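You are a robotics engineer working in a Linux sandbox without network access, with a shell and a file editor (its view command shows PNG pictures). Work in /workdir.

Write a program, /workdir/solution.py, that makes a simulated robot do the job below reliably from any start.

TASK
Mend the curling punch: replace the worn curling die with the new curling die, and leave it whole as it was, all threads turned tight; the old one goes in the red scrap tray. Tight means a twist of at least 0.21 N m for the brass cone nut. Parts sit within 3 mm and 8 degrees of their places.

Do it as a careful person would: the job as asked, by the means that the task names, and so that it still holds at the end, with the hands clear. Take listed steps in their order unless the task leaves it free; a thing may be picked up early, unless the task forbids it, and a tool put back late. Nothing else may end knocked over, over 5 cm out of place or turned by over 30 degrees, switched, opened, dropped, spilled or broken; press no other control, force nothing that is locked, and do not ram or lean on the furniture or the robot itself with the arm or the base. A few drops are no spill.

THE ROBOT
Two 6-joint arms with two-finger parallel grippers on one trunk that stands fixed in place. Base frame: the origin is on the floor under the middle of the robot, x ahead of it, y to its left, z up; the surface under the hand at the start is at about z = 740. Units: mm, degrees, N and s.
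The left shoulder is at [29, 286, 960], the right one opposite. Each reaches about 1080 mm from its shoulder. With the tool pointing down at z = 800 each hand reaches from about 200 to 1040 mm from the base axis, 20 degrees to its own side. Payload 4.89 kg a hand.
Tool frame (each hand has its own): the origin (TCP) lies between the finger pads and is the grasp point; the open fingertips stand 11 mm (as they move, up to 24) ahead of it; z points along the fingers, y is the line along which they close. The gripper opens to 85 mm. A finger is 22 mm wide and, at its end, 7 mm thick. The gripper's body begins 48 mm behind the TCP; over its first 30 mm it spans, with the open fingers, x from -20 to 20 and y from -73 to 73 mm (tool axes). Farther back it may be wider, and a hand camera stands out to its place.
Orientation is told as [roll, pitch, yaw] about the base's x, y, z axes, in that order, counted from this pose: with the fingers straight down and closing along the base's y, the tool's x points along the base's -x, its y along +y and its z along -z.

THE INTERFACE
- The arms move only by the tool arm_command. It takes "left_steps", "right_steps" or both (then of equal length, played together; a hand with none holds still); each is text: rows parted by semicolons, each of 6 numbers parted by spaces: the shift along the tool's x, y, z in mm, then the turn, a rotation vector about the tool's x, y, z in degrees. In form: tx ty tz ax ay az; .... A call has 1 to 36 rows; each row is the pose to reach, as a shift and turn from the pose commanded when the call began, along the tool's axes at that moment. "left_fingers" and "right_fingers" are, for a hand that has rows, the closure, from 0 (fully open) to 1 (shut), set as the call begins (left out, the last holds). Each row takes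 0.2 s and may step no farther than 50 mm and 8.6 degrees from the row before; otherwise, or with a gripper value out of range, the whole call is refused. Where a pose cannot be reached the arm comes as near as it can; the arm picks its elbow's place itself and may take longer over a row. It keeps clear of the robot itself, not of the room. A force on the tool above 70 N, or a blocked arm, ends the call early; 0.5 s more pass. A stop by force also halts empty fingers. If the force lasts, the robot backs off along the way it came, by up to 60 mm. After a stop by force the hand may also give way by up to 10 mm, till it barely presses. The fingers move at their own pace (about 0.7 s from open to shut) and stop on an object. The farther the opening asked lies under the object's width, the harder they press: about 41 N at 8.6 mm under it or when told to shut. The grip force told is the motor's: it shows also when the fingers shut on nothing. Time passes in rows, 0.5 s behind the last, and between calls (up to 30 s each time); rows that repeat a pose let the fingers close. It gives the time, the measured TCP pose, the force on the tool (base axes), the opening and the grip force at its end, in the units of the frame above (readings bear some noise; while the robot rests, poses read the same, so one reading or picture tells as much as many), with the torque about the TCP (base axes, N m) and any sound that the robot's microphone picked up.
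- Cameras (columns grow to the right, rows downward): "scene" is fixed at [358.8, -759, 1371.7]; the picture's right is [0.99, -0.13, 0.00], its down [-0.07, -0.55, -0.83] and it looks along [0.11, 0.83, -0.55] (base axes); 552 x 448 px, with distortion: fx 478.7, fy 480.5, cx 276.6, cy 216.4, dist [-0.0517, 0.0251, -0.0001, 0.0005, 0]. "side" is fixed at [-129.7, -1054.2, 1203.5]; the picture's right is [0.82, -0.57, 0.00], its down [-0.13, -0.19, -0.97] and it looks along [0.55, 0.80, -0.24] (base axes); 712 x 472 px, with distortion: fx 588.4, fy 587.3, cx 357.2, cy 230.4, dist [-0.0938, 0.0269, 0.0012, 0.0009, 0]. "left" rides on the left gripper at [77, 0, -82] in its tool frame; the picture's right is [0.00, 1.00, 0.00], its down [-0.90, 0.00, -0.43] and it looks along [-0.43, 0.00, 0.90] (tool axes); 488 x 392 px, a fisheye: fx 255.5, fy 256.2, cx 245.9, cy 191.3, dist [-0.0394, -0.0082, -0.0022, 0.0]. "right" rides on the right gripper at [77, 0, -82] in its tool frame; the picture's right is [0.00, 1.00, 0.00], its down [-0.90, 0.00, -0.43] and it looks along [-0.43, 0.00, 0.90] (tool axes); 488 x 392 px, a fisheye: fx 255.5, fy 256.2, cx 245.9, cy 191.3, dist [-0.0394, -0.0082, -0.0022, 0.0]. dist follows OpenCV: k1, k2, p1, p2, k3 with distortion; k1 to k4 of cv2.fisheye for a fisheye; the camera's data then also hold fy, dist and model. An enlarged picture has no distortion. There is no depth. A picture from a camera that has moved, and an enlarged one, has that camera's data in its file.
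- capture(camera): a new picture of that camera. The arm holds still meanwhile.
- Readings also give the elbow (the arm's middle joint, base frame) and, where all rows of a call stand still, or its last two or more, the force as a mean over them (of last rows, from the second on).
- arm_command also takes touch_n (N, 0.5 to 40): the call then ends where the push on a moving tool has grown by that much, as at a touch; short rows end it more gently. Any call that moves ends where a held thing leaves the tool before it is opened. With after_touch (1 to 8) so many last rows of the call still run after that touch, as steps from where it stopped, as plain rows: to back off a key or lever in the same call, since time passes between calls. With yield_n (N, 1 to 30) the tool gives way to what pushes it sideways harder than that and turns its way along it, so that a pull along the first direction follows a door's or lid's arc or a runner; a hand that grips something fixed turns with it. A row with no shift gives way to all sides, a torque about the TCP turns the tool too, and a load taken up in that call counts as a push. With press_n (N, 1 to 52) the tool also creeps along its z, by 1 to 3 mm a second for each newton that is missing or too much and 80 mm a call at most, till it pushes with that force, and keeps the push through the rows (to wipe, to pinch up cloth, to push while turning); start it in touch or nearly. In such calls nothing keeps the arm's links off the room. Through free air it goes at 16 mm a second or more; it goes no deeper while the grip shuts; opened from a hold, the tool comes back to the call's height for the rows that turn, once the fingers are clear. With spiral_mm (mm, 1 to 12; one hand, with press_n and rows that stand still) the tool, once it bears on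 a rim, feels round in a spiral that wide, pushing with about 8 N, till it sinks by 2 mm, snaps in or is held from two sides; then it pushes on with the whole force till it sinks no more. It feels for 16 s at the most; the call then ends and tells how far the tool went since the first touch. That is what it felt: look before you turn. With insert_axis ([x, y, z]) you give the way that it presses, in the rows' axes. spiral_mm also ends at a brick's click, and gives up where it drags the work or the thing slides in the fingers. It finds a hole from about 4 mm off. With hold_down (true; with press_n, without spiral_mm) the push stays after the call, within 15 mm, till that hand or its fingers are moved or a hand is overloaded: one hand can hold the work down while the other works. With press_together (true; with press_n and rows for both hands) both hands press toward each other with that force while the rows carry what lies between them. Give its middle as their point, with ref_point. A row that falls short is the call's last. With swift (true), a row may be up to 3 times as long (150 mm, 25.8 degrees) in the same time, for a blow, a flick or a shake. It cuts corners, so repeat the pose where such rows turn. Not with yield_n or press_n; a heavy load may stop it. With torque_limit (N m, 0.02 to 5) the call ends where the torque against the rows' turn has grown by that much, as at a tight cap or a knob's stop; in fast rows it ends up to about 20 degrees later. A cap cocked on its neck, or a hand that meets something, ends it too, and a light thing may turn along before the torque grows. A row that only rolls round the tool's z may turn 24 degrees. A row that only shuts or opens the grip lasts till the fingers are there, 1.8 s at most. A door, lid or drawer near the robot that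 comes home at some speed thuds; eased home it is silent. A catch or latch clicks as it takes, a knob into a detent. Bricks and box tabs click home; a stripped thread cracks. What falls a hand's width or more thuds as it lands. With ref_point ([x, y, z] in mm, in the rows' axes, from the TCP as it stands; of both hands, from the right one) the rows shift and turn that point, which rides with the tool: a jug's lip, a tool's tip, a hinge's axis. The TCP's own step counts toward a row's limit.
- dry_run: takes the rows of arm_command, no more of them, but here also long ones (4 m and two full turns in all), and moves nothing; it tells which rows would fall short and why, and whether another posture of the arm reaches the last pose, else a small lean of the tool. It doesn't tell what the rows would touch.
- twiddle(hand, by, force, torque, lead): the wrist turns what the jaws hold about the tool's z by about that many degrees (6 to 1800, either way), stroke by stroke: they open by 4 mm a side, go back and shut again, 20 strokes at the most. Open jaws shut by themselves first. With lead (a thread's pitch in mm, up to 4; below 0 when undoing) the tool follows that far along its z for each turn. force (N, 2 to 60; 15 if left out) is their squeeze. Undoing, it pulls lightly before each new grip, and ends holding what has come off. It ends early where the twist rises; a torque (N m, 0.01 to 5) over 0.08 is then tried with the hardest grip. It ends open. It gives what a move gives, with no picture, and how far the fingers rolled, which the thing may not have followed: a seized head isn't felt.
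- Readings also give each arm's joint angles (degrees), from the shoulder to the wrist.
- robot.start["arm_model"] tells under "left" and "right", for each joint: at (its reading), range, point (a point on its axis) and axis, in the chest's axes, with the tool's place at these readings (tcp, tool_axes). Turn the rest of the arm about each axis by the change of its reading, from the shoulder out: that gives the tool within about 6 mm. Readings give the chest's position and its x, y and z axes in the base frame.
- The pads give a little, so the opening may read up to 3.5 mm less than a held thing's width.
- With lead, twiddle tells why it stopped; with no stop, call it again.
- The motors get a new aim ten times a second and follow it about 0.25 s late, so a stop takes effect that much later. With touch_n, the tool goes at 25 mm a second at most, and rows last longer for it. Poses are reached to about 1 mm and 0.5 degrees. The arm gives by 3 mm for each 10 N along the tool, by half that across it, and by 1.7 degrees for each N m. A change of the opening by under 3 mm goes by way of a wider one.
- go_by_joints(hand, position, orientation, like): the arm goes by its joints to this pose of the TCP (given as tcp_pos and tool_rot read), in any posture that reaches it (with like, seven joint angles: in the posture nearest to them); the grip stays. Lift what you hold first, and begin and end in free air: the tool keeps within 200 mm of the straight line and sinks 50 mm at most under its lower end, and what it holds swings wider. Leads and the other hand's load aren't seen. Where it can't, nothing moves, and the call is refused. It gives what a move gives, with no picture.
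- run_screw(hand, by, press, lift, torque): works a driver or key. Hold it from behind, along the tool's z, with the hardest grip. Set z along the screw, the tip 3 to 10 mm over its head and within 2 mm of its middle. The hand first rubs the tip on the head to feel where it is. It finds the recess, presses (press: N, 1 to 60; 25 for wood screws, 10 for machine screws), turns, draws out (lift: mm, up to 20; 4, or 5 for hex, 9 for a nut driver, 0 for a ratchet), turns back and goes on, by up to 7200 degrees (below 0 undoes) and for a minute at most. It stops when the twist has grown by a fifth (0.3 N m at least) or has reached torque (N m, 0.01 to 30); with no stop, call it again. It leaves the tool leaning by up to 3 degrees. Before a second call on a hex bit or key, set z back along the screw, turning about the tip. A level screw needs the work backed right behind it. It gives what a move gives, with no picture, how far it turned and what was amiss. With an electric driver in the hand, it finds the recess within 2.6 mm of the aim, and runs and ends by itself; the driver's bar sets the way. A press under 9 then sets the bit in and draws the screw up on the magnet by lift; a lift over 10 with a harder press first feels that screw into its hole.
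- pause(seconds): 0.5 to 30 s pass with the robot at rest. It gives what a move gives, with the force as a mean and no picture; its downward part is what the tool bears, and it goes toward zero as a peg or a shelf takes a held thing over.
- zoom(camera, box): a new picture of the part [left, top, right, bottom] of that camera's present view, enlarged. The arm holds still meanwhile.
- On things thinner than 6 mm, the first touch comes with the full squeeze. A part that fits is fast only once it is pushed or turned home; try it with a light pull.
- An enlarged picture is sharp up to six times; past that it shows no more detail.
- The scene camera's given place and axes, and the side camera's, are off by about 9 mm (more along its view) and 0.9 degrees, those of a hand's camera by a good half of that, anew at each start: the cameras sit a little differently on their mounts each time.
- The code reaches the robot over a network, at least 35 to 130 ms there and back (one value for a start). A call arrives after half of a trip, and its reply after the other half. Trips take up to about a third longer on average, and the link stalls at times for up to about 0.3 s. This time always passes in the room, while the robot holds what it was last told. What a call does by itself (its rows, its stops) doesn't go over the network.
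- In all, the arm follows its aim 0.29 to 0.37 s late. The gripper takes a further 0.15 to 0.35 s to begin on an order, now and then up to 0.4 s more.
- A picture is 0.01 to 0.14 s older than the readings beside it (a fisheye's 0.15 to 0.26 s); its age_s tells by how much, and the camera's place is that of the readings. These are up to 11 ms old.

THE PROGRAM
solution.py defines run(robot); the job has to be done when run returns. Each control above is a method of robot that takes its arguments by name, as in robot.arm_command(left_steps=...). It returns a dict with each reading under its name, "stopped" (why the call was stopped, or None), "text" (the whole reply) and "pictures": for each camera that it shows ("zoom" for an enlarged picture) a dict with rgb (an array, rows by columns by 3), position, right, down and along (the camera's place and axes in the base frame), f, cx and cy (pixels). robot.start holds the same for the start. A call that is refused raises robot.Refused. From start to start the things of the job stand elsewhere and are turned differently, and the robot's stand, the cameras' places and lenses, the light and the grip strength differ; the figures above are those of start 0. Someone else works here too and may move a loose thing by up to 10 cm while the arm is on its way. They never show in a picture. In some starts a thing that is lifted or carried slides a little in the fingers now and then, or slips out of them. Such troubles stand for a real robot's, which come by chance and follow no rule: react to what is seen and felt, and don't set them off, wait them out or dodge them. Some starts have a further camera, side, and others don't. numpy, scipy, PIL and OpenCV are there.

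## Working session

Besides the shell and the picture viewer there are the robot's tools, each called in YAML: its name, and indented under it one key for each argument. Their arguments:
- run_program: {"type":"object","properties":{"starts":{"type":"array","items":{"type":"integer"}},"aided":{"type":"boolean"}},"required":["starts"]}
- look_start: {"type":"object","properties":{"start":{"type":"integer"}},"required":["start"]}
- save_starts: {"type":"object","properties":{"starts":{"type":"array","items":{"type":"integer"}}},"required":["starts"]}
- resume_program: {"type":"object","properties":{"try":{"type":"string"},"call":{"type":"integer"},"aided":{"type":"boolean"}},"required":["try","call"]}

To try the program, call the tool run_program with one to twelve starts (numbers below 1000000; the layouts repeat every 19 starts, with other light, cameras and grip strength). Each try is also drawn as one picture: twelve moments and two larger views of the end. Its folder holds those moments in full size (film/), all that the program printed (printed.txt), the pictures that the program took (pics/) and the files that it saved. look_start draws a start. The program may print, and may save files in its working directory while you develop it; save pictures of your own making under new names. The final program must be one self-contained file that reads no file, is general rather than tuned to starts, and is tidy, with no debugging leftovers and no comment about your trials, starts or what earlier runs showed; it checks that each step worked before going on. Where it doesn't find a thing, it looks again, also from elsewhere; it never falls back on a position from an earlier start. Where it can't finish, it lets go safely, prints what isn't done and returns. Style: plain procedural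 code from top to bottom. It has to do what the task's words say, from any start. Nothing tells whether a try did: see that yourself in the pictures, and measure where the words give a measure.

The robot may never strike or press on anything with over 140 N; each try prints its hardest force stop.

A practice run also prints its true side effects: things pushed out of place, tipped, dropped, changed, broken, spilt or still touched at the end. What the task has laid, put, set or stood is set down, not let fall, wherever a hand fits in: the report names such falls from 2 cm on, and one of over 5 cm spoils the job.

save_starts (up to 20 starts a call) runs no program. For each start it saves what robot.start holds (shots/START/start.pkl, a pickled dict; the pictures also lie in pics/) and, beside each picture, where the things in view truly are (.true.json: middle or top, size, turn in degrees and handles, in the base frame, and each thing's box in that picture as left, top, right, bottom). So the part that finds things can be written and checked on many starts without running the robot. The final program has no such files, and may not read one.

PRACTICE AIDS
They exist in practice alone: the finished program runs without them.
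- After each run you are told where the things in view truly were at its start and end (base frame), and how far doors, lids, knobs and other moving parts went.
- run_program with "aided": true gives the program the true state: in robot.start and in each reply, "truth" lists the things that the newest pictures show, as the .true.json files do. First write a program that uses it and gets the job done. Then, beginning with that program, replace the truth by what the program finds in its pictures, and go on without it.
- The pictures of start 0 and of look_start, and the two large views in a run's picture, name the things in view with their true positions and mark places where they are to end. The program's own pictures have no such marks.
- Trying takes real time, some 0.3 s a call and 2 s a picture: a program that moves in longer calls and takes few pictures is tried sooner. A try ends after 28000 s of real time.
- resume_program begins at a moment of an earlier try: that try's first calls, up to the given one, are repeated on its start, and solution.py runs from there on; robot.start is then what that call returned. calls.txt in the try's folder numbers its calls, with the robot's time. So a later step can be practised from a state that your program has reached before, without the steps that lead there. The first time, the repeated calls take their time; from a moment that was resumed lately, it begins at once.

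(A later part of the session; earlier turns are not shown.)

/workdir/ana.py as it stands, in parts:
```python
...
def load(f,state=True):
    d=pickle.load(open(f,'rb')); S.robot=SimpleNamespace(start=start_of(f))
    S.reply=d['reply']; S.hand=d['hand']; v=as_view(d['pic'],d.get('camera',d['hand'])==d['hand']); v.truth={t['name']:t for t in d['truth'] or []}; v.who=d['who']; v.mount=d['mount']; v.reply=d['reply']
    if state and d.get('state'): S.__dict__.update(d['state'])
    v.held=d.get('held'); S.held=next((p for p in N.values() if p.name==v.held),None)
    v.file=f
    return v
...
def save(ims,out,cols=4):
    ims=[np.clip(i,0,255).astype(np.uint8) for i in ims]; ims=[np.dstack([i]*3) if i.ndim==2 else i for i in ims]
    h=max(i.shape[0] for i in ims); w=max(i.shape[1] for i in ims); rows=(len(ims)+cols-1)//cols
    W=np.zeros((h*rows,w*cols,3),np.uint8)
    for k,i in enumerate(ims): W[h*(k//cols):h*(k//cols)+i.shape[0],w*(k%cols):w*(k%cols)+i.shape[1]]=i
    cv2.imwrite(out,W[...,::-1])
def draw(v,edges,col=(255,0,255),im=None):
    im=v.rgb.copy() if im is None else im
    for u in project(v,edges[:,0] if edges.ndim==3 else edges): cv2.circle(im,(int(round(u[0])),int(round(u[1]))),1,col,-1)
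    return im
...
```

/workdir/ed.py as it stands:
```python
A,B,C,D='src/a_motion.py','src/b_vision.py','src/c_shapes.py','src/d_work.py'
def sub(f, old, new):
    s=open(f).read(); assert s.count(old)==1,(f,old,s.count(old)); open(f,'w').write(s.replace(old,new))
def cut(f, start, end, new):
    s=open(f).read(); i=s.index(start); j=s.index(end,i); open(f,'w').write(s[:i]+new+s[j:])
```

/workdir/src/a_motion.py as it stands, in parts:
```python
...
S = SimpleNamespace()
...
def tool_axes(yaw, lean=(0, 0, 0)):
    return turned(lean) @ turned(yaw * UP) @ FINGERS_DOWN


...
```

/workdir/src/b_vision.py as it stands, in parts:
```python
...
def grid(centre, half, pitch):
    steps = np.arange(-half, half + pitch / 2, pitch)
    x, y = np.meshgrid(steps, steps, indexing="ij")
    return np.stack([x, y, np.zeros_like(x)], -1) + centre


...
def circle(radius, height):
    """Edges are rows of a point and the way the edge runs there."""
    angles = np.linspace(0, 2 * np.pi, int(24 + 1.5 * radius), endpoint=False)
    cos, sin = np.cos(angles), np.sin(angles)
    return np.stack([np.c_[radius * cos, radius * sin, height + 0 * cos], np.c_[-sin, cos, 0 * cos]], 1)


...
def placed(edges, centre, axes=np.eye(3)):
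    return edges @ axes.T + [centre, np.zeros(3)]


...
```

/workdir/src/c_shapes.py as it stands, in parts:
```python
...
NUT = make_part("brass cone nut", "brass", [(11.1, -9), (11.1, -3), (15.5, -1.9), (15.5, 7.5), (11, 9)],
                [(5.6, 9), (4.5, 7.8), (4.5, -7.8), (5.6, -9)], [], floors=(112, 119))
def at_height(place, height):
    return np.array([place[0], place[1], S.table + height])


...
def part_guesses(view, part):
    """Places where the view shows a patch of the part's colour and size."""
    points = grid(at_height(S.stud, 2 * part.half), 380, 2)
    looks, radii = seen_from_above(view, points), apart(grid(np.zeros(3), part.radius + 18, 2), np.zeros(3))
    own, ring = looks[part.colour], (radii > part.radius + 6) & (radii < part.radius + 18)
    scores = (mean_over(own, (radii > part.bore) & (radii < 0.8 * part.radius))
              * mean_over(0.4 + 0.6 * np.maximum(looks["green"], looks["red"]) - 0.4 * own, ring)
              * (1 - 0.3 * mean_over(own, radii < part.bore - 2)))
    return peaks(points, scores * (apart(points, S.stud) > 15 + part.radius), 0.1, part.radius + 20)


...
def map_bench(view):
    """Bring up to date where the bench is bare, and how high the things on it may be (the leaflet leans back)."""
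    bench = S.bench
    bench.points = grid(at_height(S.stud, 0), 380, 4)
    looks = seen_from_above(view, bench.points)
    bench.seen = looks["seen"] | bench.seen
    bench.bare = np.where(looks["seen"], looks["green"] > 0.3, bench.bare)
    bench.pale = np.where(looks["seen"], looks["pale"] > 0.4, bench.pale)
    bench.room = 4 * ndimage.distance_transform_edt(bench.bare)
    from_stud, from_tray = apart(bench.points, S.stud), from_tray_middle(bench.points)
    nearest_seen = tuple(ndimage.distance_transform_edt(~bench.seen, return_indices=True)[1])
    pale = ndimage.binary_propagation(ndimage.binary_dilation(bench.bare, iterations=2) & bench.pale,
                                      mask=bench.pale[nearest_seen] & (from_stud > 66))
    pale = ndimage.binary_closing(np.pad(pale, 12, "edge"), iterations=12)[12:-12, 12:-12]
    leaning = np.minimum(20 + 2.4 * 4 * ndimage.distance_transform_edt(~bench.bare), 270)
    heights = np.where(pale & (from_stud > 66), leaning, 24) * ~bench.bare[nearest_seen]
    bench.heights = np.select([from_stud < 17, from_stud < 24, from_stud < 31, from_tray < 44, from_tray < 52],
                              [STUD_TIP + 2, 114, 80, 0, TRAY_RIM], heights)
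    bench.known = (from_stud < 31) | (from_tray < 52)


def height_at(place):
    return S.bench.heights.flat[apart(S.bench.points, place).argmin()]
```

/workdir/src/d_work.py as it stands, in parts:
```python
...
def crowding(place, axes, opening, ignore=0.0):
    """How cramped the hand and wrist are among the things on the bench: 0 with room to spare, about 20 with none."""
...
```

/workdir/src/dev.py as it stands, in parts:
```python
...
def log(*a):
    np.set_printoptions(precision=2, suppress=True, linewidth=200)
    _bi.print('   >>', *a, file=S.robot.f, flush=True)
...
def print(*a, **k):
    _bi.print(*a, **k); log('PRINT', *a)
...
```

run_program:
  starts: [59,48,47,63,53,52]
  aided: true

```text
start 59: the program ran to its end; ended at 379 s after 197 calls; force stops 0; side effects: none; picture: runs/040_start59/film.png
truly, at the start (base frame, mm): new curling die middle [313.0, 177.0, 748.0], turned 102.0 degrees; nylon pilot cone middle [385.0, 60.0, 835.0], turned -90.0 degrees; brass cone nut middle [385.0, 60.0, 861.0], turned -90.0 degrees; worn curling die middle [385.0, 60.0, 810.0], turned -90.0 degrees; red scrap tray top [418.0, -39.0, 744.0], turned -106.0 degrees; brass ejector middle [595.0, 445.0, 774.0], turned -90.0 degrees; brass ejector middle [653.0, 445.0, 774.0], turned -90.0 degrees; brass ejector middle [537.0, 445.0, 774.0], turned -90.0 degrees; brass ejector middle [711.0, 445.0, 774.0], turned -90.0 degrees; brass ejector middle [479.0, 445.0, 774.0], turned -90.0 degrees; nylon cup mould middle [592.0, 528.0, 764.0], turned -90.0 degrees; blue clamp bell middle [695.0, 524.0, 765.0], turned -90.0 degrees; nylon cup mould middle [495.0, 528.0, 764.0], turned -90.0 degrees; curling punch leaflet middle [635.0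, 153.0, 873.0], turned -98.0 degrees; red scrap tray middle [418.0, -39.0, 751.0], turned -106.0 degrees; five-cup stack middle [600.0, -330.0, 773.0], turned -140.0 degrees
truly, at the end (base frame, mm): new curling die middle [313.0, 177.0, 748.0], turned 102.0 degrees; nylon pilot cone middle [421.0, 292.0, 757.0], turned -60.0 degrees; brass cone nut middle [406.0, 205.0, 749.0], turned 94.0 degrees; worn curling die middle [419.0, -38.0, 752.0], turned -153.0 degrees; red scrap tray top [418.0, -39.0, 744.0], turned -106.0 degrees; five-cup stack middle [570.0, -425.0, 773.0], turned -70.0 degrees; red scrap tray middle [418.0, -39.0, 751.0], turned -106.0 degrees; curling punch leaflet middle [635.0, 153.0, 873.0], turned -98.0 degrees; five-cup stack middle [600.0, -330.0, 773.0], turned -140.0 degrees; five-cup stack middle [675.0, -415.0, 773.0], turned -15.0 degrees
let fall at [-15.  40. -11.]
Trying again: the worn die slipped out of the fingers.
robot time 378.6 real 443

start 48: the program ran to its end; ended at 494 s after 251 calls; force stops 0; side effects: none; picture: runs/040_start48/film.png
truly, at the start (base frame, mm): new curling die middle [352.0, 67.0, 748.0], turned 67.0 degrees; nylon pilot cone middle [385.0, -90.0, 835.0], turned -90.0 degrees; brass cone nut middle [385.0, -90.0, 861.0], turned -90.0 degrees; worn curling die middle [385.0, -90.0, 810.0], turned -90.0 degrees; red scrap tray top [374.0, -198.0, 744.0], turned -90.0 degrees; curling punch leaflet middle [627.0, -50.0, 873.0], turned -91.0 degrees; brass ejector middle [595.0, 295.0, 774.0], turned -90.0 degrees; brass ejector middle [653.0, 295.0, 774.0], turned -90.0 degrees; brass ejector middle [537.0, 295.0, 774.0], turned -90.0 degrees; brass ejector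 middle [711.0, 295.0, 774.0], turned -90.0 degrees; brass ejector middle [479.0, 295.0, 774.0], turned -90.0 degrees; five-cup stack middle [600.0, -480.0, 773.0], turned -140.0 degrees; five-cup stack middle [705.0, -470.0, 773.0], turned -90.0 degrees; nylon cup mould middle [592.0, 378.0, 764.0], turned -90.0 degrees; blue clamp bell middle [695.0, 374.0, 765.0], turned -90.0 degrees; nylon cup mould middle [495.0, 378.0, 764.0], turned -90.0 degrees
truly, at the end (base frame, mm): new curling die middle [352.0, 67.0, 748.0], turned 67.0 degrees; nylon pilot cone middle [421.0, 138.0, 757.0], turned -87.0 degrees; brass cone nut middle [430.0, 15.0, 749.0], turned -105.0 degrees; worn curling die middle [373.0, -197.0, 752.0], turned -46.0 degrees; red scrap tray top [373.0, -198.0, 744.0], turned -90.0 degrees; nylon cup mould middle [495.0, 475.0, 764.0], turned -90.0 degrees; curling punch leaflet middle [629.0, -51.0, 873.0], turned -92.0 degrees; red scrap tray middle [373.0, -198.0, 751.0], turned -90.0 degrees; nylon cup mould middle [495.0, 378.0, 764.0], turned -90.0 degrees; nylon cup mould middle [592.0, 475.0, 764.0], turned -90.0 degrees; brass ejector middle [479.0, 295.0, 774.0], turned -90.0 degrees; brass ejector middle [537.0, 295.0, 774.0], turned -90.0 degrees; nylon cup mould middle [592.0, 378.0, 764.0], turned -90.0 degrees; brass ejector middle [595.0, 295.0, 774.0], turned -90.0 degrees; nylon cup mould middle [689.0, 475.0, 764.0], turned -90.0 degrees
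Trying again: the brass cone nut slipped out of the fingers.
Trying again: the brass cone nut slipped out of the fingers.
Trying again: the brass cone nut slipped out of the fingers.
let fall at [-31. -11. -11.]
Trying again: the worn die slipped out of the fingers.
robot time 494.2 real 582

start 47: the program ran to its end; ended at 450 s after 213 calls; force stops 0; side effects: none; picture: runs/040_start47/film.png
truly, at the start (base frame, mm): new curling die middle [631.0, 40.0, 748.0], turned 98.0 degrees; nylon pilot cone middle [535.0, 60.0, 835.0], turned -90.0 degrees; brass cone nut middle [535.0, 60.0, 861.0], turned -90.0 degrees; worn curling die middle [535.0, 60.0, 810.0], turned -90.0 degrees; red scrap tray top [512.0, 166.0, 744.0], turned -20.0 degrees; brass ejector middle [629.0, 445.0, 774.0], turned -90.0 degrees; brass ejector middle [687.0, 445.0, 774.0], turned -90.0 degrees; brass ejector middle [745.0, 445.0, 774.0], turned -90.0 degrees; brass ejector middle [803.0, 445.0, 774.0], turned -90.0 degrees; nylon cup mould middle [645.0, 528.0, 764.0], turned -90.0 degrees; red scrap tray middle [512.0, 166.0, 751.0], turned -20.0 degrees; curling punch leaflet middle [820.0, 113.0, 873.0], turned -91.0 degrees; brass ejector middle [861.0, 445.0, 774.0], turned -90.0 degrees; nylon cup mould middle [742.0, 528.0, 764.0], turned -90.0 degrees; five-cup stack middle [750.0, -330.0, 773.0], turned -140.0 degrees; blue clamp bell middle [845.0, 524.0, 765.0], turned -90.0 degrees
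truly, at the end (base frame, mm): new curling die middle [631.0, 40.0, 748.0], turned 98.0 degrees; nylon pilot cone middle [571.0, -44.0, 757.0], turned -120.0 degrees; brass cone nut middle [483.0, -39.0, 749.0], turned 131.0 degrees; worn curling die middle [513.0, 166.0, 752.0], turned 45.0 degrees; red scrap tray top [512.0, 166.0, 744.0], turned -20.0 degrees; red scrap tray middle [512.0, 166.0, 751.0], turned -20.0 degrees; curling punch leaflet middle [820.0, 113.0, 873.0], turned -91.0 degrees
let fall at [ 48. -22. -11.]
Trying again: the worn die slipped out of the fingers.
robot time 450.3 real 558

start 63: the program ran to its end; ended at 389 s after 196 calls; force stops 0; side effects: none; picture: runs/040_start63/film.png
truly, at the start (base frame, mm): new curling die middle [459.0, 305.0, 748.0], turned -168.0 degrees; nylon pilot cone middle [385.0, 110.0, 835.0], turned -90.0 degrees; brass cone nut middle [385.0, 110.0, 861.0], turned -90.0 degrees; worn curling die middle [385.0, 110.0, 810.0], turned -90.0 degrees; red scrap tray top [351.0, 2.0, 744.0], turned -54.0 degrees; brass ejector middle [479.0, 495.0, 774.0], turned -90.0 degrees; brass ejector middle [537.0, 495.0, 774.0], turned -90.0 degrees; brass ejector middle [595.0, 495.0, 774.0], turned -90.0 degrees; brass ejector middle [653.0, 495.0, 774.0], turned -90.0 degrees; curling punch leaflet middle [649.0, 232.0, 873.0], turned -95.0 degrees; nylon cup mould middle [495.0, 578.0, 764.0], turned -90.0 degrees; nylon cup mould middle [592.0, 578.0, 764.0], turned -90.0 degrees; brass ejector middle [711.0, 495.0, 774.0], turned -90.0 degrees; red scrap tray middle [351.0, 2.0, 751.0], turned -54.0 degrees; five-cup stack middle [600.0, -280.0, 773.0], turned -140.0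 degrees; nylon cup mould middle [495.0, 675.0, 764.0], turned -90.0 degrees
truly, at the end (base frame, mm): new curling die middle [459.0, 305.0, 748.0], turned -168.0 degrees; nylon pilot cone middle [464.0, 198.0, 757.0], turned -90.0 degrees; brass cone nut middle [384.0, 222.0, 749.0], turned 163.0 degrees; worn curling die middle [351.0, 4.0, 752.0], turned -115.0 degrees; red scrap tray top [351.0, 2.0, 744.0], turned -54.0 degrees; five-cup stack middle [570.0, -375.0, 773.0], turned -70.0 degrees; red scrap tray middle [351.0, 2.0, 751.0], turned -54.0 degrees; curling punch leaflet middle [649.0, 232.0, 873.0], turned -95.0 degrees; five-cup stack middle [675.0, -365.0, 773.0], turned -15.0 degrees; five-cup stack middle [600.0, -280.0, 773.0], turned -140.0 degrees
let fall at [ -1. -33. -11.]
Trying again: the worn die slipped out of the fingers.
robot time 389.0 real 440

start 53: the program ran to its end; ended at 373 s after 188 calls; force stops 0; side effects: none; picture: runs/040_start53/film.png
truly, at the start (base frame, mm): new curling die middle [316.0, 135.0, 748.0], turned 111.0 degrees; nylon pilot cone middle [385.0, 60.0, 835.0], turned -90.0 degrees; brass cone nut middle [385.0, 60.0, 861.0], turned -90.0 degrees; worn curling die middle [385.0, 60.0, 810.0], turned -90.0 degrees; red scrap tray top [297.0, -56.0, 744.0], turned -70.0 degrees; brass ejector middle [653.0, 445.0, 774.0], turned -90.0 degrees; brass ejector middle [711.0, 445.0, 774.0], turned -90.0 degrees; brass ejector middle [595.0, 445.0, 774.0], turned -90.0 degrees; brass ejector middle [537.0, 445.0, 774.0], turned -90.0 degrees; blue clamp bell middle [695.0, 524.0, 765.0], turned -90.0 degrees; brass ejector middle [479.0, 445.0, 774.0], turned -90.0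 degrees; nylon cup mould middle [592.0, 528.0, 764.0], turned -90.0 degrees; nylon cup mould middle [689.0, 625.0, 764.0], turned -90.0 degrees; nylon cup mould middle [495.0, 528.0, 764.0], turned -90.0 degrees; five-cup stack middle [600.0, -330.0, 773.0], turned -140.0 degrees; nylon cup mould middle [592.0, 625.0, 764.0], turned -90.0 degrees
truly, at the end (base frame, mm): new curling die middle [316.0, 135.0, 748.0], turned 111.0 degrees; nylon pilot cone middle [457.0, 152.0, 757.0], turned -90.0 degrees; brass cone nut middle [393.0, 204.0, 749.0], turned 122.0 degrees; worn curling die middle [299.0, -60.0, 752.0], turned -68.0 degrees; red scrap tray top [297.0, -57.0, 744.0], turned -70.0 degrees; five-cup stack middle [570.0, -425.0, 773.0], turned -70.0 degrees; curling punch leaflet middle [643.0, 102.0, 873.0], turned -88.0 degrees; red scrap tray middle [297.0, -57.0, 751.0], turned -70.0 degrees; five-cup stack middle [600.0, -330.0, 773.0], turned -140.0 degrees; five-cup stack middle [675.0, -415.0, 773.0], turned -15.0 degrees
let fall at [  8.  48. -11.]
Trying again: the worn die slipped out of the fingers.
robot time 372.8 real 466

start 52: the program ran to its end; ended at 342 s after 147 calls; force stops 0; side effects: none; picture: runs/040_start52/film.png
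truly, at the start (base frame, mm): new curling die middle [407.0, 174.0, 748.0], turned 23.0 degrees; nylon pilot cone middle [535.0, 110.0, 835.0], turned -90.0 degrees; brass cone nut middle [535.0, 110.0, 861.0], turned -90.0 degrees; worn curling die middle [535.0, 110.0, 810.0], turned -90.0 degrees; red scrap tray top [445.0, 37.0, 744.0], turned -113.0 degrees; brass ejector middle [629.0, 495.0, 774.0], turned -90.0 degrees; brass ejector middle [687.0, 495.0, 774.0], turned -90.0 degrees; brass ejector middle [745.0, 495.0, 774.0], turned -90.0 degrees; nylon cup mould middle [645.0, 578.0, 764.0], turned -90.0 degrees; red scrap tray middle [445.0, 37.0, 751.0], turned -113.0 degrees; brass ejector middle [803.0, 495.0, 774.0], turned -90.0 degrees; nylon cup mould middle [742.0, 578.0, 764.0], turned -90.0 degrees; curling punch leaflet middle [767.0, 174.0, 873.0], turned -84.0 degrees
truly, at the end (base frame, mm): new curling die middle [407.0, 174.0, 748.0], turned 23.0 degrees; nylon pilot cone middle [535.0, 110.0, 835.0], turned -90.0 degrees; brass cone nut middle [498.0, 528.0, 756.0], turned 52.0 degrees; worn curling die middle [535.0, 110.0, 810.0], turned -90.0 degrees; red scrap tray top [445.0, 37.0, 744.0], turned -113.0 degrees; red scrap tray middle [445.0, 37.0, 751.0], turned -113.0 degrees; curling punch leaflet middle [767.0, 174.0, 873.0], turned -84.0 degrees; brass ejector middle [629.0, 495.0, 774.0], turned -90.0 degrees; brass ejector middle [687.0, 495.0, 774.0], turned -90.0 degrees
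Trying again: the brass cone nut slipped out of the fingers.
Traceback (most recent call last):
  File "solution.py", line 1470, in run
    try: _run(_Proxy(robot))
         ~~~~^^^^^^^^^^^^^^^
  File "solution.py", line 1489, in _run
    find_punch(); take_nut_off(); take_cone_off(); scrap_worn_die(); check_scrap_tray()
                  ~~~~~~~~~~~~^^
  File "solution.py", line 1342, in take_nut_off
    carry(NUT, put_on_bench)
    ~~~~~^^^^^^^^^^^^^^^^^^^
  File "solution.py", line 1325, in carry
    pick(part)
    ~~~~^^^^^^
  File "solution.py", line 1170, in pick
    take(part)
    ~~~~^^^^^^
  File "solution.py", line 999, in take
    raise Missing("the %s was not found or could not be gripped" % part.name)
<run_path>.Missing: the brass cone nut was not found or could not be gripped
robot time 342.2 real 448
```

```bash
cd /workdir && grep -n -B8 -A12 'PRINT Trying' runs/040_start52/log.txt | cut -c1-230 | head -60; grep -n -B4 -A8 'PRINT Trying.*nut' runs/040_start48/log.txt | cut -c1-200 | grep -v '>> [cf]'
```

```text
95-#93 set_opening<grip_nut<unscrew_nut<take t=165.5 p=[534.5, 110.1, 884.3] r=[0.0, 0.1, -170.3] F=[0.2, -2.3, -0.1] T=[0.01, -0.02, 0.03] w=31.0 g=32.3 
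96-#94 roll<unscrew_nut<take<pick t=169.4 p=[534.9, 110.0, 884.6] r=[0.2, -0.1, 129.9] F=[-0.8, -0.2, 0.5] T=[-0.01, -0.06, 0.0] w=31.0 g=32.1 
97-#95 nut_holds<unscrew_nut<take<pick t=171.3 p=[535.2, 109.5, 887.6] r=[0.2, -0.1, 129.8] F=[-0.5, -0.1, -0.5] T=[-0.04, 0.01, 0.0] w=31.0 g=31.6 
98-#96 nut_holds<unscrew_nut<take<pick t=172.5 p=[534.7, 110.5, 884.9] r=[0.2, -0.1, 129.8] F=[1.1, 0.2, 0.0] T=[0.02, -0.02, 0.01] w=31.0 g=31.4 
99-   >> nut_holds False 
100-#97 move<unscrew_nut<take<pick t=177.8 p=[535.2, 108.9, 929.4] r=[0.2, -0.1, 129.8] F=[-0.2, 0.3, -0.6] T=[0.0, 0.02, 0.0] w=31.0 g=31.8 
101-   >> clear_yaw [135.00, 0.00] 
102-#98 move<travel<put_at<put_on_bench t=179.9 p=[519.3, 244.7, 928.6] r=[0.0, -0.1, 134.7] F=[0.0, 0.1, 0.0] T=[0.0, 0.01, -0.01] w=0.0 g=25.6 heard: thud
103:   >> PRINT Trying again: the brass cone nut slipped out of the fingers.
104-#99 set_opening<back_off<carry<take_nut_off t=181.9 p=[519.4, 244.8, 928.4] r=[0.0, -0.1, 135.0] F=[0.9, 0.2, 0.7] T=[0.02, -0.03, -0.06] w=76.4 g=0.1 
105-#100 move<travel<lookouts<part_places t=184.2 p=[520.2, 245.6, 1130.6] r=[-0.1, -0.1, 135.0] F=[0.1, 0.7, -0.2] T=[0.06, 0.01, 0.02] w=76.4 g=0.0 
106-#101 move<travel<lookouts<part_places t=188.8 p=[534.7, 111.1, 1130.3] r=[0.2, -0.2, 0.0] F=[0.0, -0.4, 0.7] T=[0.02, 0.01, -0.01] w=76.4 g=0.1 
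107-#103 capture wide_view<lookouts<part_places<take new c 407 174 748 y23 t0 | nylon 535 110 835 y-90 t0 | brass 498 528 756 y52 t90 | worn  535 110 810 y-90 t0 | red s 445 37 751 y-113 t0
108-   >> find_tray place=[444.89, 34.14, 751.07] yaw=69 
109-   >> part_guesses brass cone nut [[740.89, 24.14, 758.07], [730.89, 172.14, 758.07]] 
110-#104 move<travel<lookouts<part_places t=192.9 p=[641.6, 173.8, 1130.5] r=[0.0, 0.0, 0.1] F=[0.3, -0.2, -0.6] T=[-0.03, -0.01, 0.01] w=76.4 g=0.1 
111-#106 capture wide_view<lookouts<part_places<take new c 407 174 748 y23 t0 | nylon 535 110 835 y-90 t0 | brass 498 528 756 y52 t90 | worn  535 110 810 y-90 t0
112-   >> find_tray place=[444.89, 34.14, 751.07] yaw=66 
113-   >> part_guesses brass cone nut [[732.89, 18.14, 758.07], [764.89, 166.14, 758.07], [764.89, 270.14, 758.07], [854.89, 372.14, 758.07]] 
114-#107 move<travel<lookouts<part_places t=197.5 p=[494.2, 278.9, 1131.3] r=[-0.2, 0.0, -39.8] F=[-0.4, 0.8, -0.2] T=[0.0, 0.01, 0.0] w=76.4 g=0.0 
115-#109 capture wide_view<lookouts<part_places<take new c 407 174 748 y23 t0 | nylon 535 110 835 y-90 t0 | brass 498 528 756 y52 t90 | worn  535 110 810 y-90 t0
97-#95 nut_holds<unscrew_nut<take<pick t=168.9 p=[385.2, -89.4, 888.2] r=[-0.1, 0.0, 179.6] F=[-0.2, -0.3, -1.0] T=[-0.03, 0.02, 0.01] w=30.8 g=40.5 
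98-#96 nut_holds<unscrew_nut<take<pick t=170.1 p=[385.7, -90.1, 885.7] r=[-0.2, -0.1, 179.6] F=[-2.5, 0.0, -0.6] T=[-0.01, 0.05, 0.0] w=30.8 g=40.8 
99-   >> nut_holds False 
100-#97 move<unscrew_nut<take<pick t=175.1 p=[385.5, -89.3, 928.8] r=[-0.2, 0.0, 179.6] F=[-1.0, -0.9, 0.8] T=[-0.03, -0.02, 0.0] w=0.1 g=32.9 
101:   >> PRINT Trying again: the brass cone nut slipped out of the fingers.
102-#98 set_opening<back_off<carry<take_nut_off t=176.8 p=[385.4, -89.3, 928.7] r=[-0.1, 0.0, 179.6] F=[-0.2, -0.2, 0.2] T=[-0.02, -0.03, -0.01] w=75.8 g=0.1 
103-#99 move<travel<take<pick t=181.6 p=[384.9, -89.0, 930.0] r=[-0.4, 0.0, 21.9] F=[0.8, 0.5, -0.3] T=[-0.02, -0.01, 0.02] w=49.1 g=0.0 
104-#100 move<travel<take<pick t=183.1 p=[384.7, -90.2, 929.7] r=[-0.5, 0.0, 0.0] F=[0.4, -0.3, 0.1] T=[-0.01, -0.03, 0.01] w=49.1 g=0.1 
105-#102 zoom close_view<look_at<take<pick new c 352 67 748 y67 t0 | nylon 385 -90 835 y-90 t0 | brass 385 -90 868 y143 t0 | worn  385 -90 810 y-90 t0 | red s 374 -198 751 y-90 t0
107-   >> draw_from_walls brass cone nut True 
108-#103 set_opening<nut_height<unscrew_nut<take t=185.6 p=[384.7, -90.2, 929.7] r=[-0.5, 0.0, 0.1] F=[0.0, -0.9, -0.1] T=[-0.01, 0.01, 0.01] w=49.1 g=0.0 
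109-#104 move<nut_height<unscrew_nut<take t=186.9 p=[384.8, -90.3, 929.7] r=[0.2, 0.2, 0.1] F=[-0.1, -0.2, -0.2] T=[-0.03, 0.0, 0.02] w=49.1 g=0.0 
--
119-   >> nut_holds False 
120-#114 move<unscrew_nut<take<pick t=207.7 p=[385.3, -89.4, 930.1] r=[0.1, 0.1, 179.4] F=[0.2, -0.7, -1.5] T=[-0.03, 0.01, 0.03] w=30.3 g=40.7 
122-#115 move<travel<put_at<put_on_bench t=210.5 p=[425.6, 4.6, 930.4] r=[0.1, 0.2, 125.7] F=[0.1, 1.0, 0.4] T=[0.03, -0.02, 0.05] w=0.0 g=33.0 heard: thud stopped in row 10 (right hand): the held thi
123:   >> PRINT Trying again: the brass cone nut slipped out of the fingers.
124-#117 set_opening<back_off<carry<take_nut_off t=213.8 p=[425.7, 4.7, 930.5] r=[0.1, 0.2, 125.8] F=[0.8, -0.5, -0.4] T=[0.0, -0.01, 0.02] w=76.3 g=0.2 
125-#118 move<travel<lookouts<part_places t=216.1 p=[423.7, 5.5, 1130.4] r=[0.1, 0.2, 125.8] F=[-0.3, 0.8, -0.5] T=[-0.01, 0.0, -0.03] w=76.3 g=0.0 
126-#119 move<travel<lookouts<part_places t=220.4 p=[385.9, -90.1, 1129.2] r=[0.2, 0.1, 0.0] F=[0.1, 0.5, 0.5] T=[0.03, -0.01, -0.02] w=76.3 g=0.0 
127-#121 capture wide_view<lookouts<part_places<take new c 352 67 748 y67 t0 | nylon 385 -90 835 y-90 t0 | brass 516 120 756 y41 t90 | worn  385 -90 810 y-90 t0 | red s 374 -198 751 y-90 t0
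129-   >> part_guesses brass cone nut [[517.1, 118.22, 757.72], [583.1, -191.78, 757.72], [593.1, -45.78, 757.72], [577.1, 274.22, 757.72]] 
131-#122 move<travel<take<pick t=225.6 p=[518.2, 118.3, 978.9] r=[0.1, 0.1, -0.4] F=[-0.1, 0.0, 0.4] T=[0.0, -0.04, 0.02] w=49.1 g=0.0 
--
145-#130 move<reach_for<take<pick t=268.4 p=[513.9, 119.8, 809.0] r=[0.1, -11.9, -3.8] F=[0.1, 0.3, -0.2] T=[0.01, 0.02, -0.02] w=44.3 g=0.0 
146-#131 move<reach_for<take<pick t=270.8 p=[512.7, 120.2, 770.4] r=[0.1, -11.9, -3.8] F=[-0.4, 0.2, 0.1] T=[0.02, -0.02, 0.01] w=44.3 g=0.0 
147-#132 set_opening<grip<reach_for<take t=273.0 p=[512.8, 120.2, 770.6] r=[0.1, -11.9, -3.8] F=[-0.4, 0.4, 0.6] T=[-0.04, 0.0, 0.0] w=30.6 g=40.8 
148-#133 move<lift<take<pick t=275.6 p=[513.6, 120.3, 929.8] r=[0.1, -11.9, -3.8] F=[0.6, 0.5, -0.5] T=[-0.03, -0.03, 0.03] w=0.0 g=30.0 heard: thud
149:   >> PRINT Trying again: the brass cone nut slipped out of the fingers.
150-#134 set_opening<back_off<carry<take_nut_off t=277.4 p=[513.6, 120.3, 929.7] r=[0.1, -11.9, -3.8] F=[0.0, 0.6, 0.2] T=[-0.04, 0.05, -0.03] w=75.9 g=0.1 
151-#135 move<travel<lookouts<part_places t=279.7 p=[511.0, 121.0, 1130.3] r=[-0.2, -0.4, -3.9] F=[0.4, -0.1, -0.5] T=[0.0, 0.01, 0.0] w=75.9 g=0.0 
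152-#136 move<travel<lookouts<part_places t=282.2 p=[384.7, -90.0, 1128.2] r=[-0.1, 0.0, -0.3] F=[0.0, 0.2, -0.3] T=[0.02, -0.01, 0.01] w=75.9 g=0.1 
153-#138 capture wide_view<lookouts<part_places<take new c 352 67 748 y67 t0 | nylon 385 -90 835 y-90 t0 | brass 507 14 749 y-120 t0 | worn  385 -90 810 y-90 t0 | red s 374 -198 751 y-90 t0
155-   >> part_guesses brass cone nut [[507.1, 14.22, 757.72], [583.1, -191.78, 757.72], [359.1, 60.22, 757.72], [593.1, -45.78, 757.72]] 
157-#139 move<travel<take<pick t=287.0 p=[506.3, 15.5, 969.3] r=[-0.1, 0.1, 0.2] F=[-0.7, 0.5, 0.8] T=[0.0, 0.0, 0.03] w=48.8 g=0.0 
```

View /workdir/runs/040_start52/film.png

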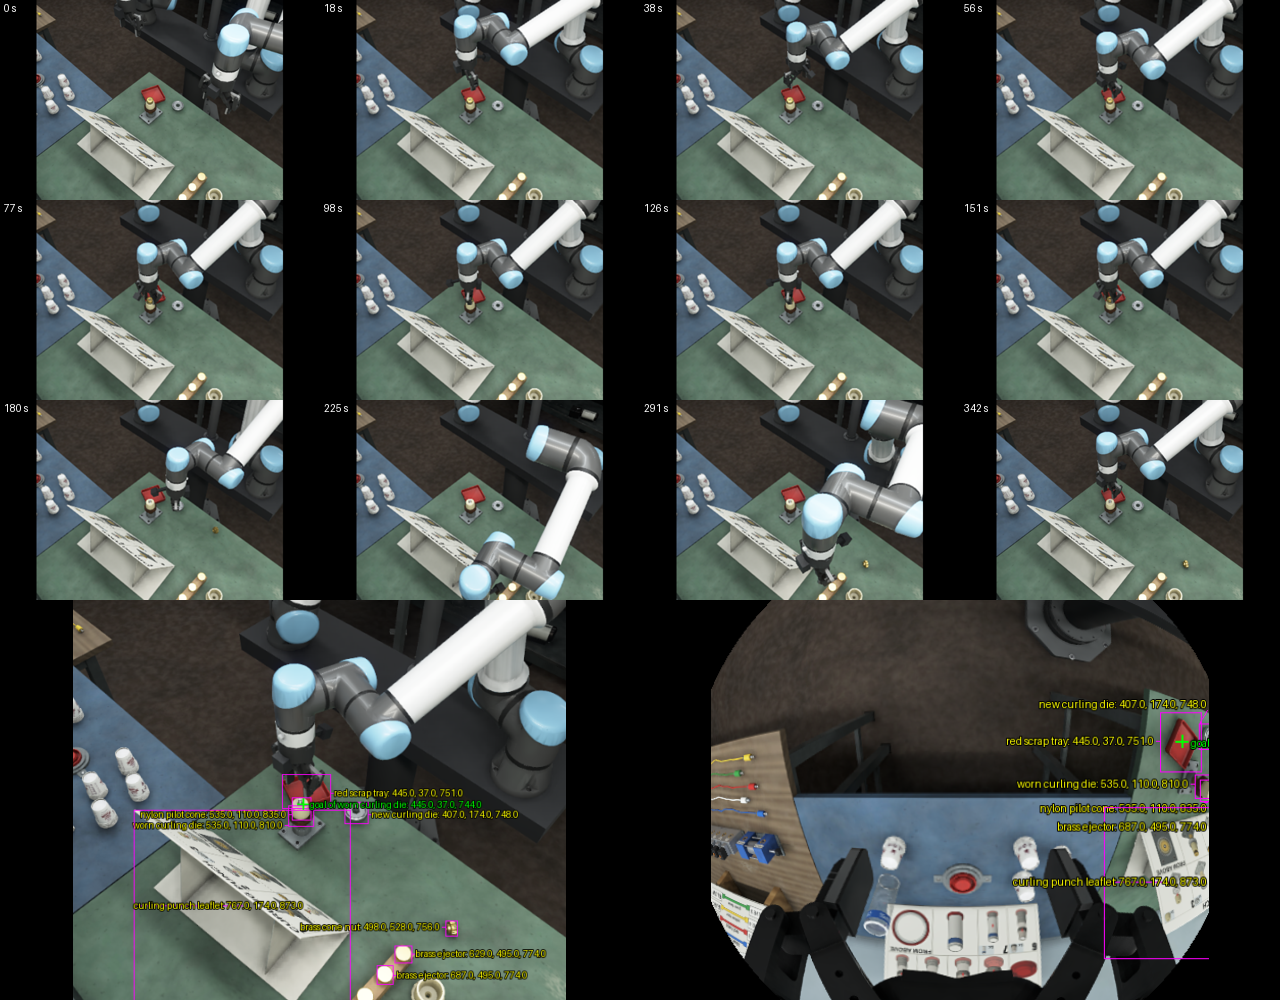

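```bash
cd /workdir && cat > t26.py <<'E'
import glob,re,numpy as np
for f in sorted(glob.glob('runs/0*/log.txt')):
    L=open(f).read().split('\n')
    for i,l in enumerate(L):
        m=re.search(r'PRINT Trying again: the (.*) slipped',l)
        if not m: continue
        name=m.group(1)
        mv=[x for x in L[:i] if x.startswith('#') and ' p=[' in x]
        last=mv[-1]; prev=mv[-2]
        if 'tray_stands' in last and 'set_opening' in last: continue
        p=np.array(eval(re.search(r' p=(\[.*?\])',last).group(1))); q=np.array(eval(re.search(r' p=(\[.*?\])',prev).group(1)))
        key={'brass cone nut':'brass','pilot cone':'nylon','new die':'new c','worn die':'worn '}[name]
        after=None
        for x in L[i:i+60]:
            t=re.search(key+r' (-?\d+) (-?\d+) (-?\d+) y-?\d+ t(\d+)',x)
            if t: after=[int(v) for v in t.groups()]; break
        if after is None:
            for x in L[i:i+60]:
                t=re.search(r'fit_resting '+name+r' middle=(\[.*?\]).*match=([\d.]+)',x)
                if t and float(t.group(2))>0.58: after=[round(v) for v in eval(t.group(1))]+['?']; break
        print(f[5:16],name[:6],last.split()[1][:34].ljust(34),'from',q.round().astype(int).tolist(),'to',p.round().astype(int).tolist(),'ends',after, 'd=%d'%np.hypot(*(np.array(after[:2])-p[:2])) if after else '', 'thud' if 'thud' in last else '', (re.search(r'stopped in row \d+',last) or [''])[0][-6:])
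E
python3 t26.py
```

```text
016_start19 pilot  move<travel<put_at<stand_up        from [566, -180, 917] to [382, -18, 917] ends [140, -331, 21, 99] d=395 thud  row 9
016_start29 brass  move<lift<take<pick                from [281, -28, 768] to [280, -29, 879] ends [294, -30, 749, 0] d=14   row 9
017_start0/ new di move<lift<take<pick                from [575, -227, 761] to [574, -229, 915] ends [573, -228, 748, 0] d=1  row 10
017_start19 new di move<bring<set_down<put_at         from [578, -170, 918] to [577, -170, 819] ends [576, -170, 748, 0] d=0 thud  row 6
018_start31 worn d move<lift<take<pick                from [485, -90, 824] to [486, -90, 870] ends [485, -90, 810, 0] d=0  row 11
018_start35 pilot  move<travel<put_at<put_on_bench    from [385, -40, 918] to [433, -139, 918] ends [434, -141, 757, 0] d=2 thud  row 5
018_start35 pilot  move<lift<take<pick                from [434, -141, 768] to [434, -142, 911] ends [484, 22, 757, 0] d=171  row 10
021_start31 pilot  move<lift<set_down<put_at          from [435, 102, 796] to [435, 102, 869] ends [468, -31, 761, 98] d=136   row 6
021_start43 new di move<lift<take<pick                from [531, 270, 763] to [531, 269, 871] ends [531, 269, 748, 0] d=0   row 8
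021_start43 new di move<lift<take<pick                from [532, 269, 763] to [532, 269, 870] ends [530, 271, 748, 0] d=2   row 8
023_start21 new di move<travel<put_at<put_on_bench    from [327, 68, 931] to [340, 165, 929] ends [354, 230, 748, 180] d=66 thud  row 7
023_start21 new di move<lift<take<pick                from [433, 365, 763] to [434, 365, 930] ends [452, 369, 748, 0] d=18 thud row 11
023_start22 brass  move<bring<set_down<put_at         from [338, 36, 930] to [339, 36, 806] ends [310, -44, 749, 180] d=85 thud  row 7
023_start22 brass  move<lift<take<pick                from [309, -44, 766] to [308, -43, 919] ends [309, -49, 749, 180] d=6  row 10
023_start22 new di move<lift<take<pick                from [403, -93, 764] to [403, -93, 925] ends [355, -104, 748, 0] d=49  row 11
024_start31 pilot  move<bring<set_down<put_at         from [437, 102, 930] to [437, 102, 826] ends [435, 106, 757, 0] d=4 thud  row 7
024_start31 brass  move<lift<take<pick                from [496, 42, 767] to [496, 43, 930] ends [505, 34, 756, 90] d=12 thud 
024_start31 brass  move<lift<take<pick                from [506, 34, 768] to [506, 34, 901] ends [491, 51, 749, 0] d=22   row 9
024_start48 brass  move<lift<take<pick                from [428, 15, 766] to [429, 16, 871] ends [424, 14, 749, 0] d=5   row 8
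024_start48 brass  move<lift<take<pick                from [424, 14, 766] to [424, 14, 910] ends [423, 3, 749, 0] d=11  row 10
024_start48 brass  move<lift<take<pick                from [422, 4, 766] to [423, 3, 876] ends [425, 2, 749, 0] d=2   row 8
024_start48 brass  move<lift<take<pick                from [425, 2, 766] to [426, 3, 897] ends [436, -33, 756, 90] d=37   row 9
024_start48 brass  move<travel<put_at<stand_up        from [436, -31, 930] to [381, 15, 929] ends [474, -38, 749, 0] d=107  row 16
025_start21 brass  move<unscrew_nut<take<pick         from [385, 60, 885] to [384, 60, 930] ends [-3008, -2217, 16, 90] d=4085 thud 
027_start59 brass  move<bring<set_down<put_at         from [405, 202, 810] to [405, 201, 780] ends [420, 193, 749, 0] d=16   row 9
027_start59 pilot  move<travel<put_at<put_on_bench    from [384, 60, 930] to [408, 181, 931] ends [348, 125, 761, 99] d=82 thud  row 6
027_start61 pilot  move<bring<set_down<put_at         from [768, 36, 930] to [769, 32, 808] ends [767, 33, 757, 0] d=2   row 7
039_start59 new di move<lift<take<pick                from [313, 177, 763] to [313, 177, 867] ends [313, 177, 748, 0] d=0   row 8
040_start48 brass  move<unscrew_nut<take<pick         from [386, -90, 886] to [386, -89, 929] ends [385, -90, 868, 0] d=0  
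040_start48 brass  move<travel<put_at<put_on_bench    from [385, -89, 930] to [426, 5, 930] ends [516, 120, 756, 90] d=146 thud row 10
040_start48 brass  move<lift<take<pick                from [513, 120, 771] to [514, 120, 930] ends [507, 14, 749, 0] d=106 thud 
040_start52 brass  move<travel<put_at<put_on_bench    from [535, 109, 929] to [519, 245, 929] ends [498, 528, 756, 90] d=284 thud 
```

```bash
cd /workdir && python3 - <<'E'
from ed import *
sub(C,"points = grid(at_height(S.stud, 2 * part.half), 380, 2)","points = grid(at_height(view.tool[0], 2 * part.half), 380, 2)")
sub(C,"bench.points = grid(at_height(S.stud, 0), 380, 4)","bench.points = grid(at_height(S.stud, 0), 560, 4)")
E
cat > t27.py <<'E'
from ana import *
d='runs/040_start52'
ns=[int(l.split()[0][1:]) for l in open(d+'/log.txt') if ' capture ' in l and 'lookouts' in l]
S.bench=SimpleNamespace(heights=None,seen=False,bare=False,pale=False)
ims=[]
for n in ns:
    v=load('%s/v%03d.pkl'%(d,n)); S.held=None; t0=time.time(); map_bench(v); t1=time.time()
    g=part_guesses(v,NUT); print(n,v.tool[0],[(x[:2].round().tolist(),int(height_at(x))) for x in g],'%.2f %.2f'%(t1-t0,time.time()-t1))
    im=v.rgb.copy()
    for x in g: draw(v,placed(circle(25,0),x),(255,0,255),im)
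    ims.append(im)
ims.append(cv2.resize(np.uint8(np.clip(S.bench.heights*1.0+60*(S.bench.heights>0),0,255)),(392,392),interpolation=0))
save(ims,'pics/m.png',3)
S.yaw=0;t0=time.time(); [crowding(at_height([498,528],24),tool_axes(0),50) for _ in range(20)]; print((time.time()-t0)/20)
E
python3 t27.py
```

```text
33 [ 534.7  110.1 1129.9] [([565.0, 100.0], 80), ([733.0, 28.0], 127), ([401.0, 166.0], 33), ([731.0, 170.0], 164)] 0.15 0.20
103 [ 534.7  111.2 1130.4] [([741.0, 25.0], 146), ([731.0, 171.0], 165)] 0.14 0.13
106 [ 641.4  173.7 1130.6] [([495.0, 528.0], 24), ([733.0, 20.0], 135), ([615.0, 508.0], 39), ([765.0, 166.0], 250)] 0.14 0.16
109 [ 494.4  278.7 1131.3] [([496.0, 531.0], 47), ([776.0, 519.0], 68), ([622.0, 497.0], 62), ([664.0, 599.0], 94)] 0.14 0.16
125 [ 494.9  -58.5 1131.4] [([403.0, 182.0], 87), ([785.0, -298.0], 24), ([751.0, -402.0], 24), ([415.0, 148.0], 0)] 0.13 0.18
138 [ 454.4  109.9 1131.1] [([412.0, 180.0], 29), ([584.0, 114.0], 24)] 0.14 0.13
0.010715103149414063
```

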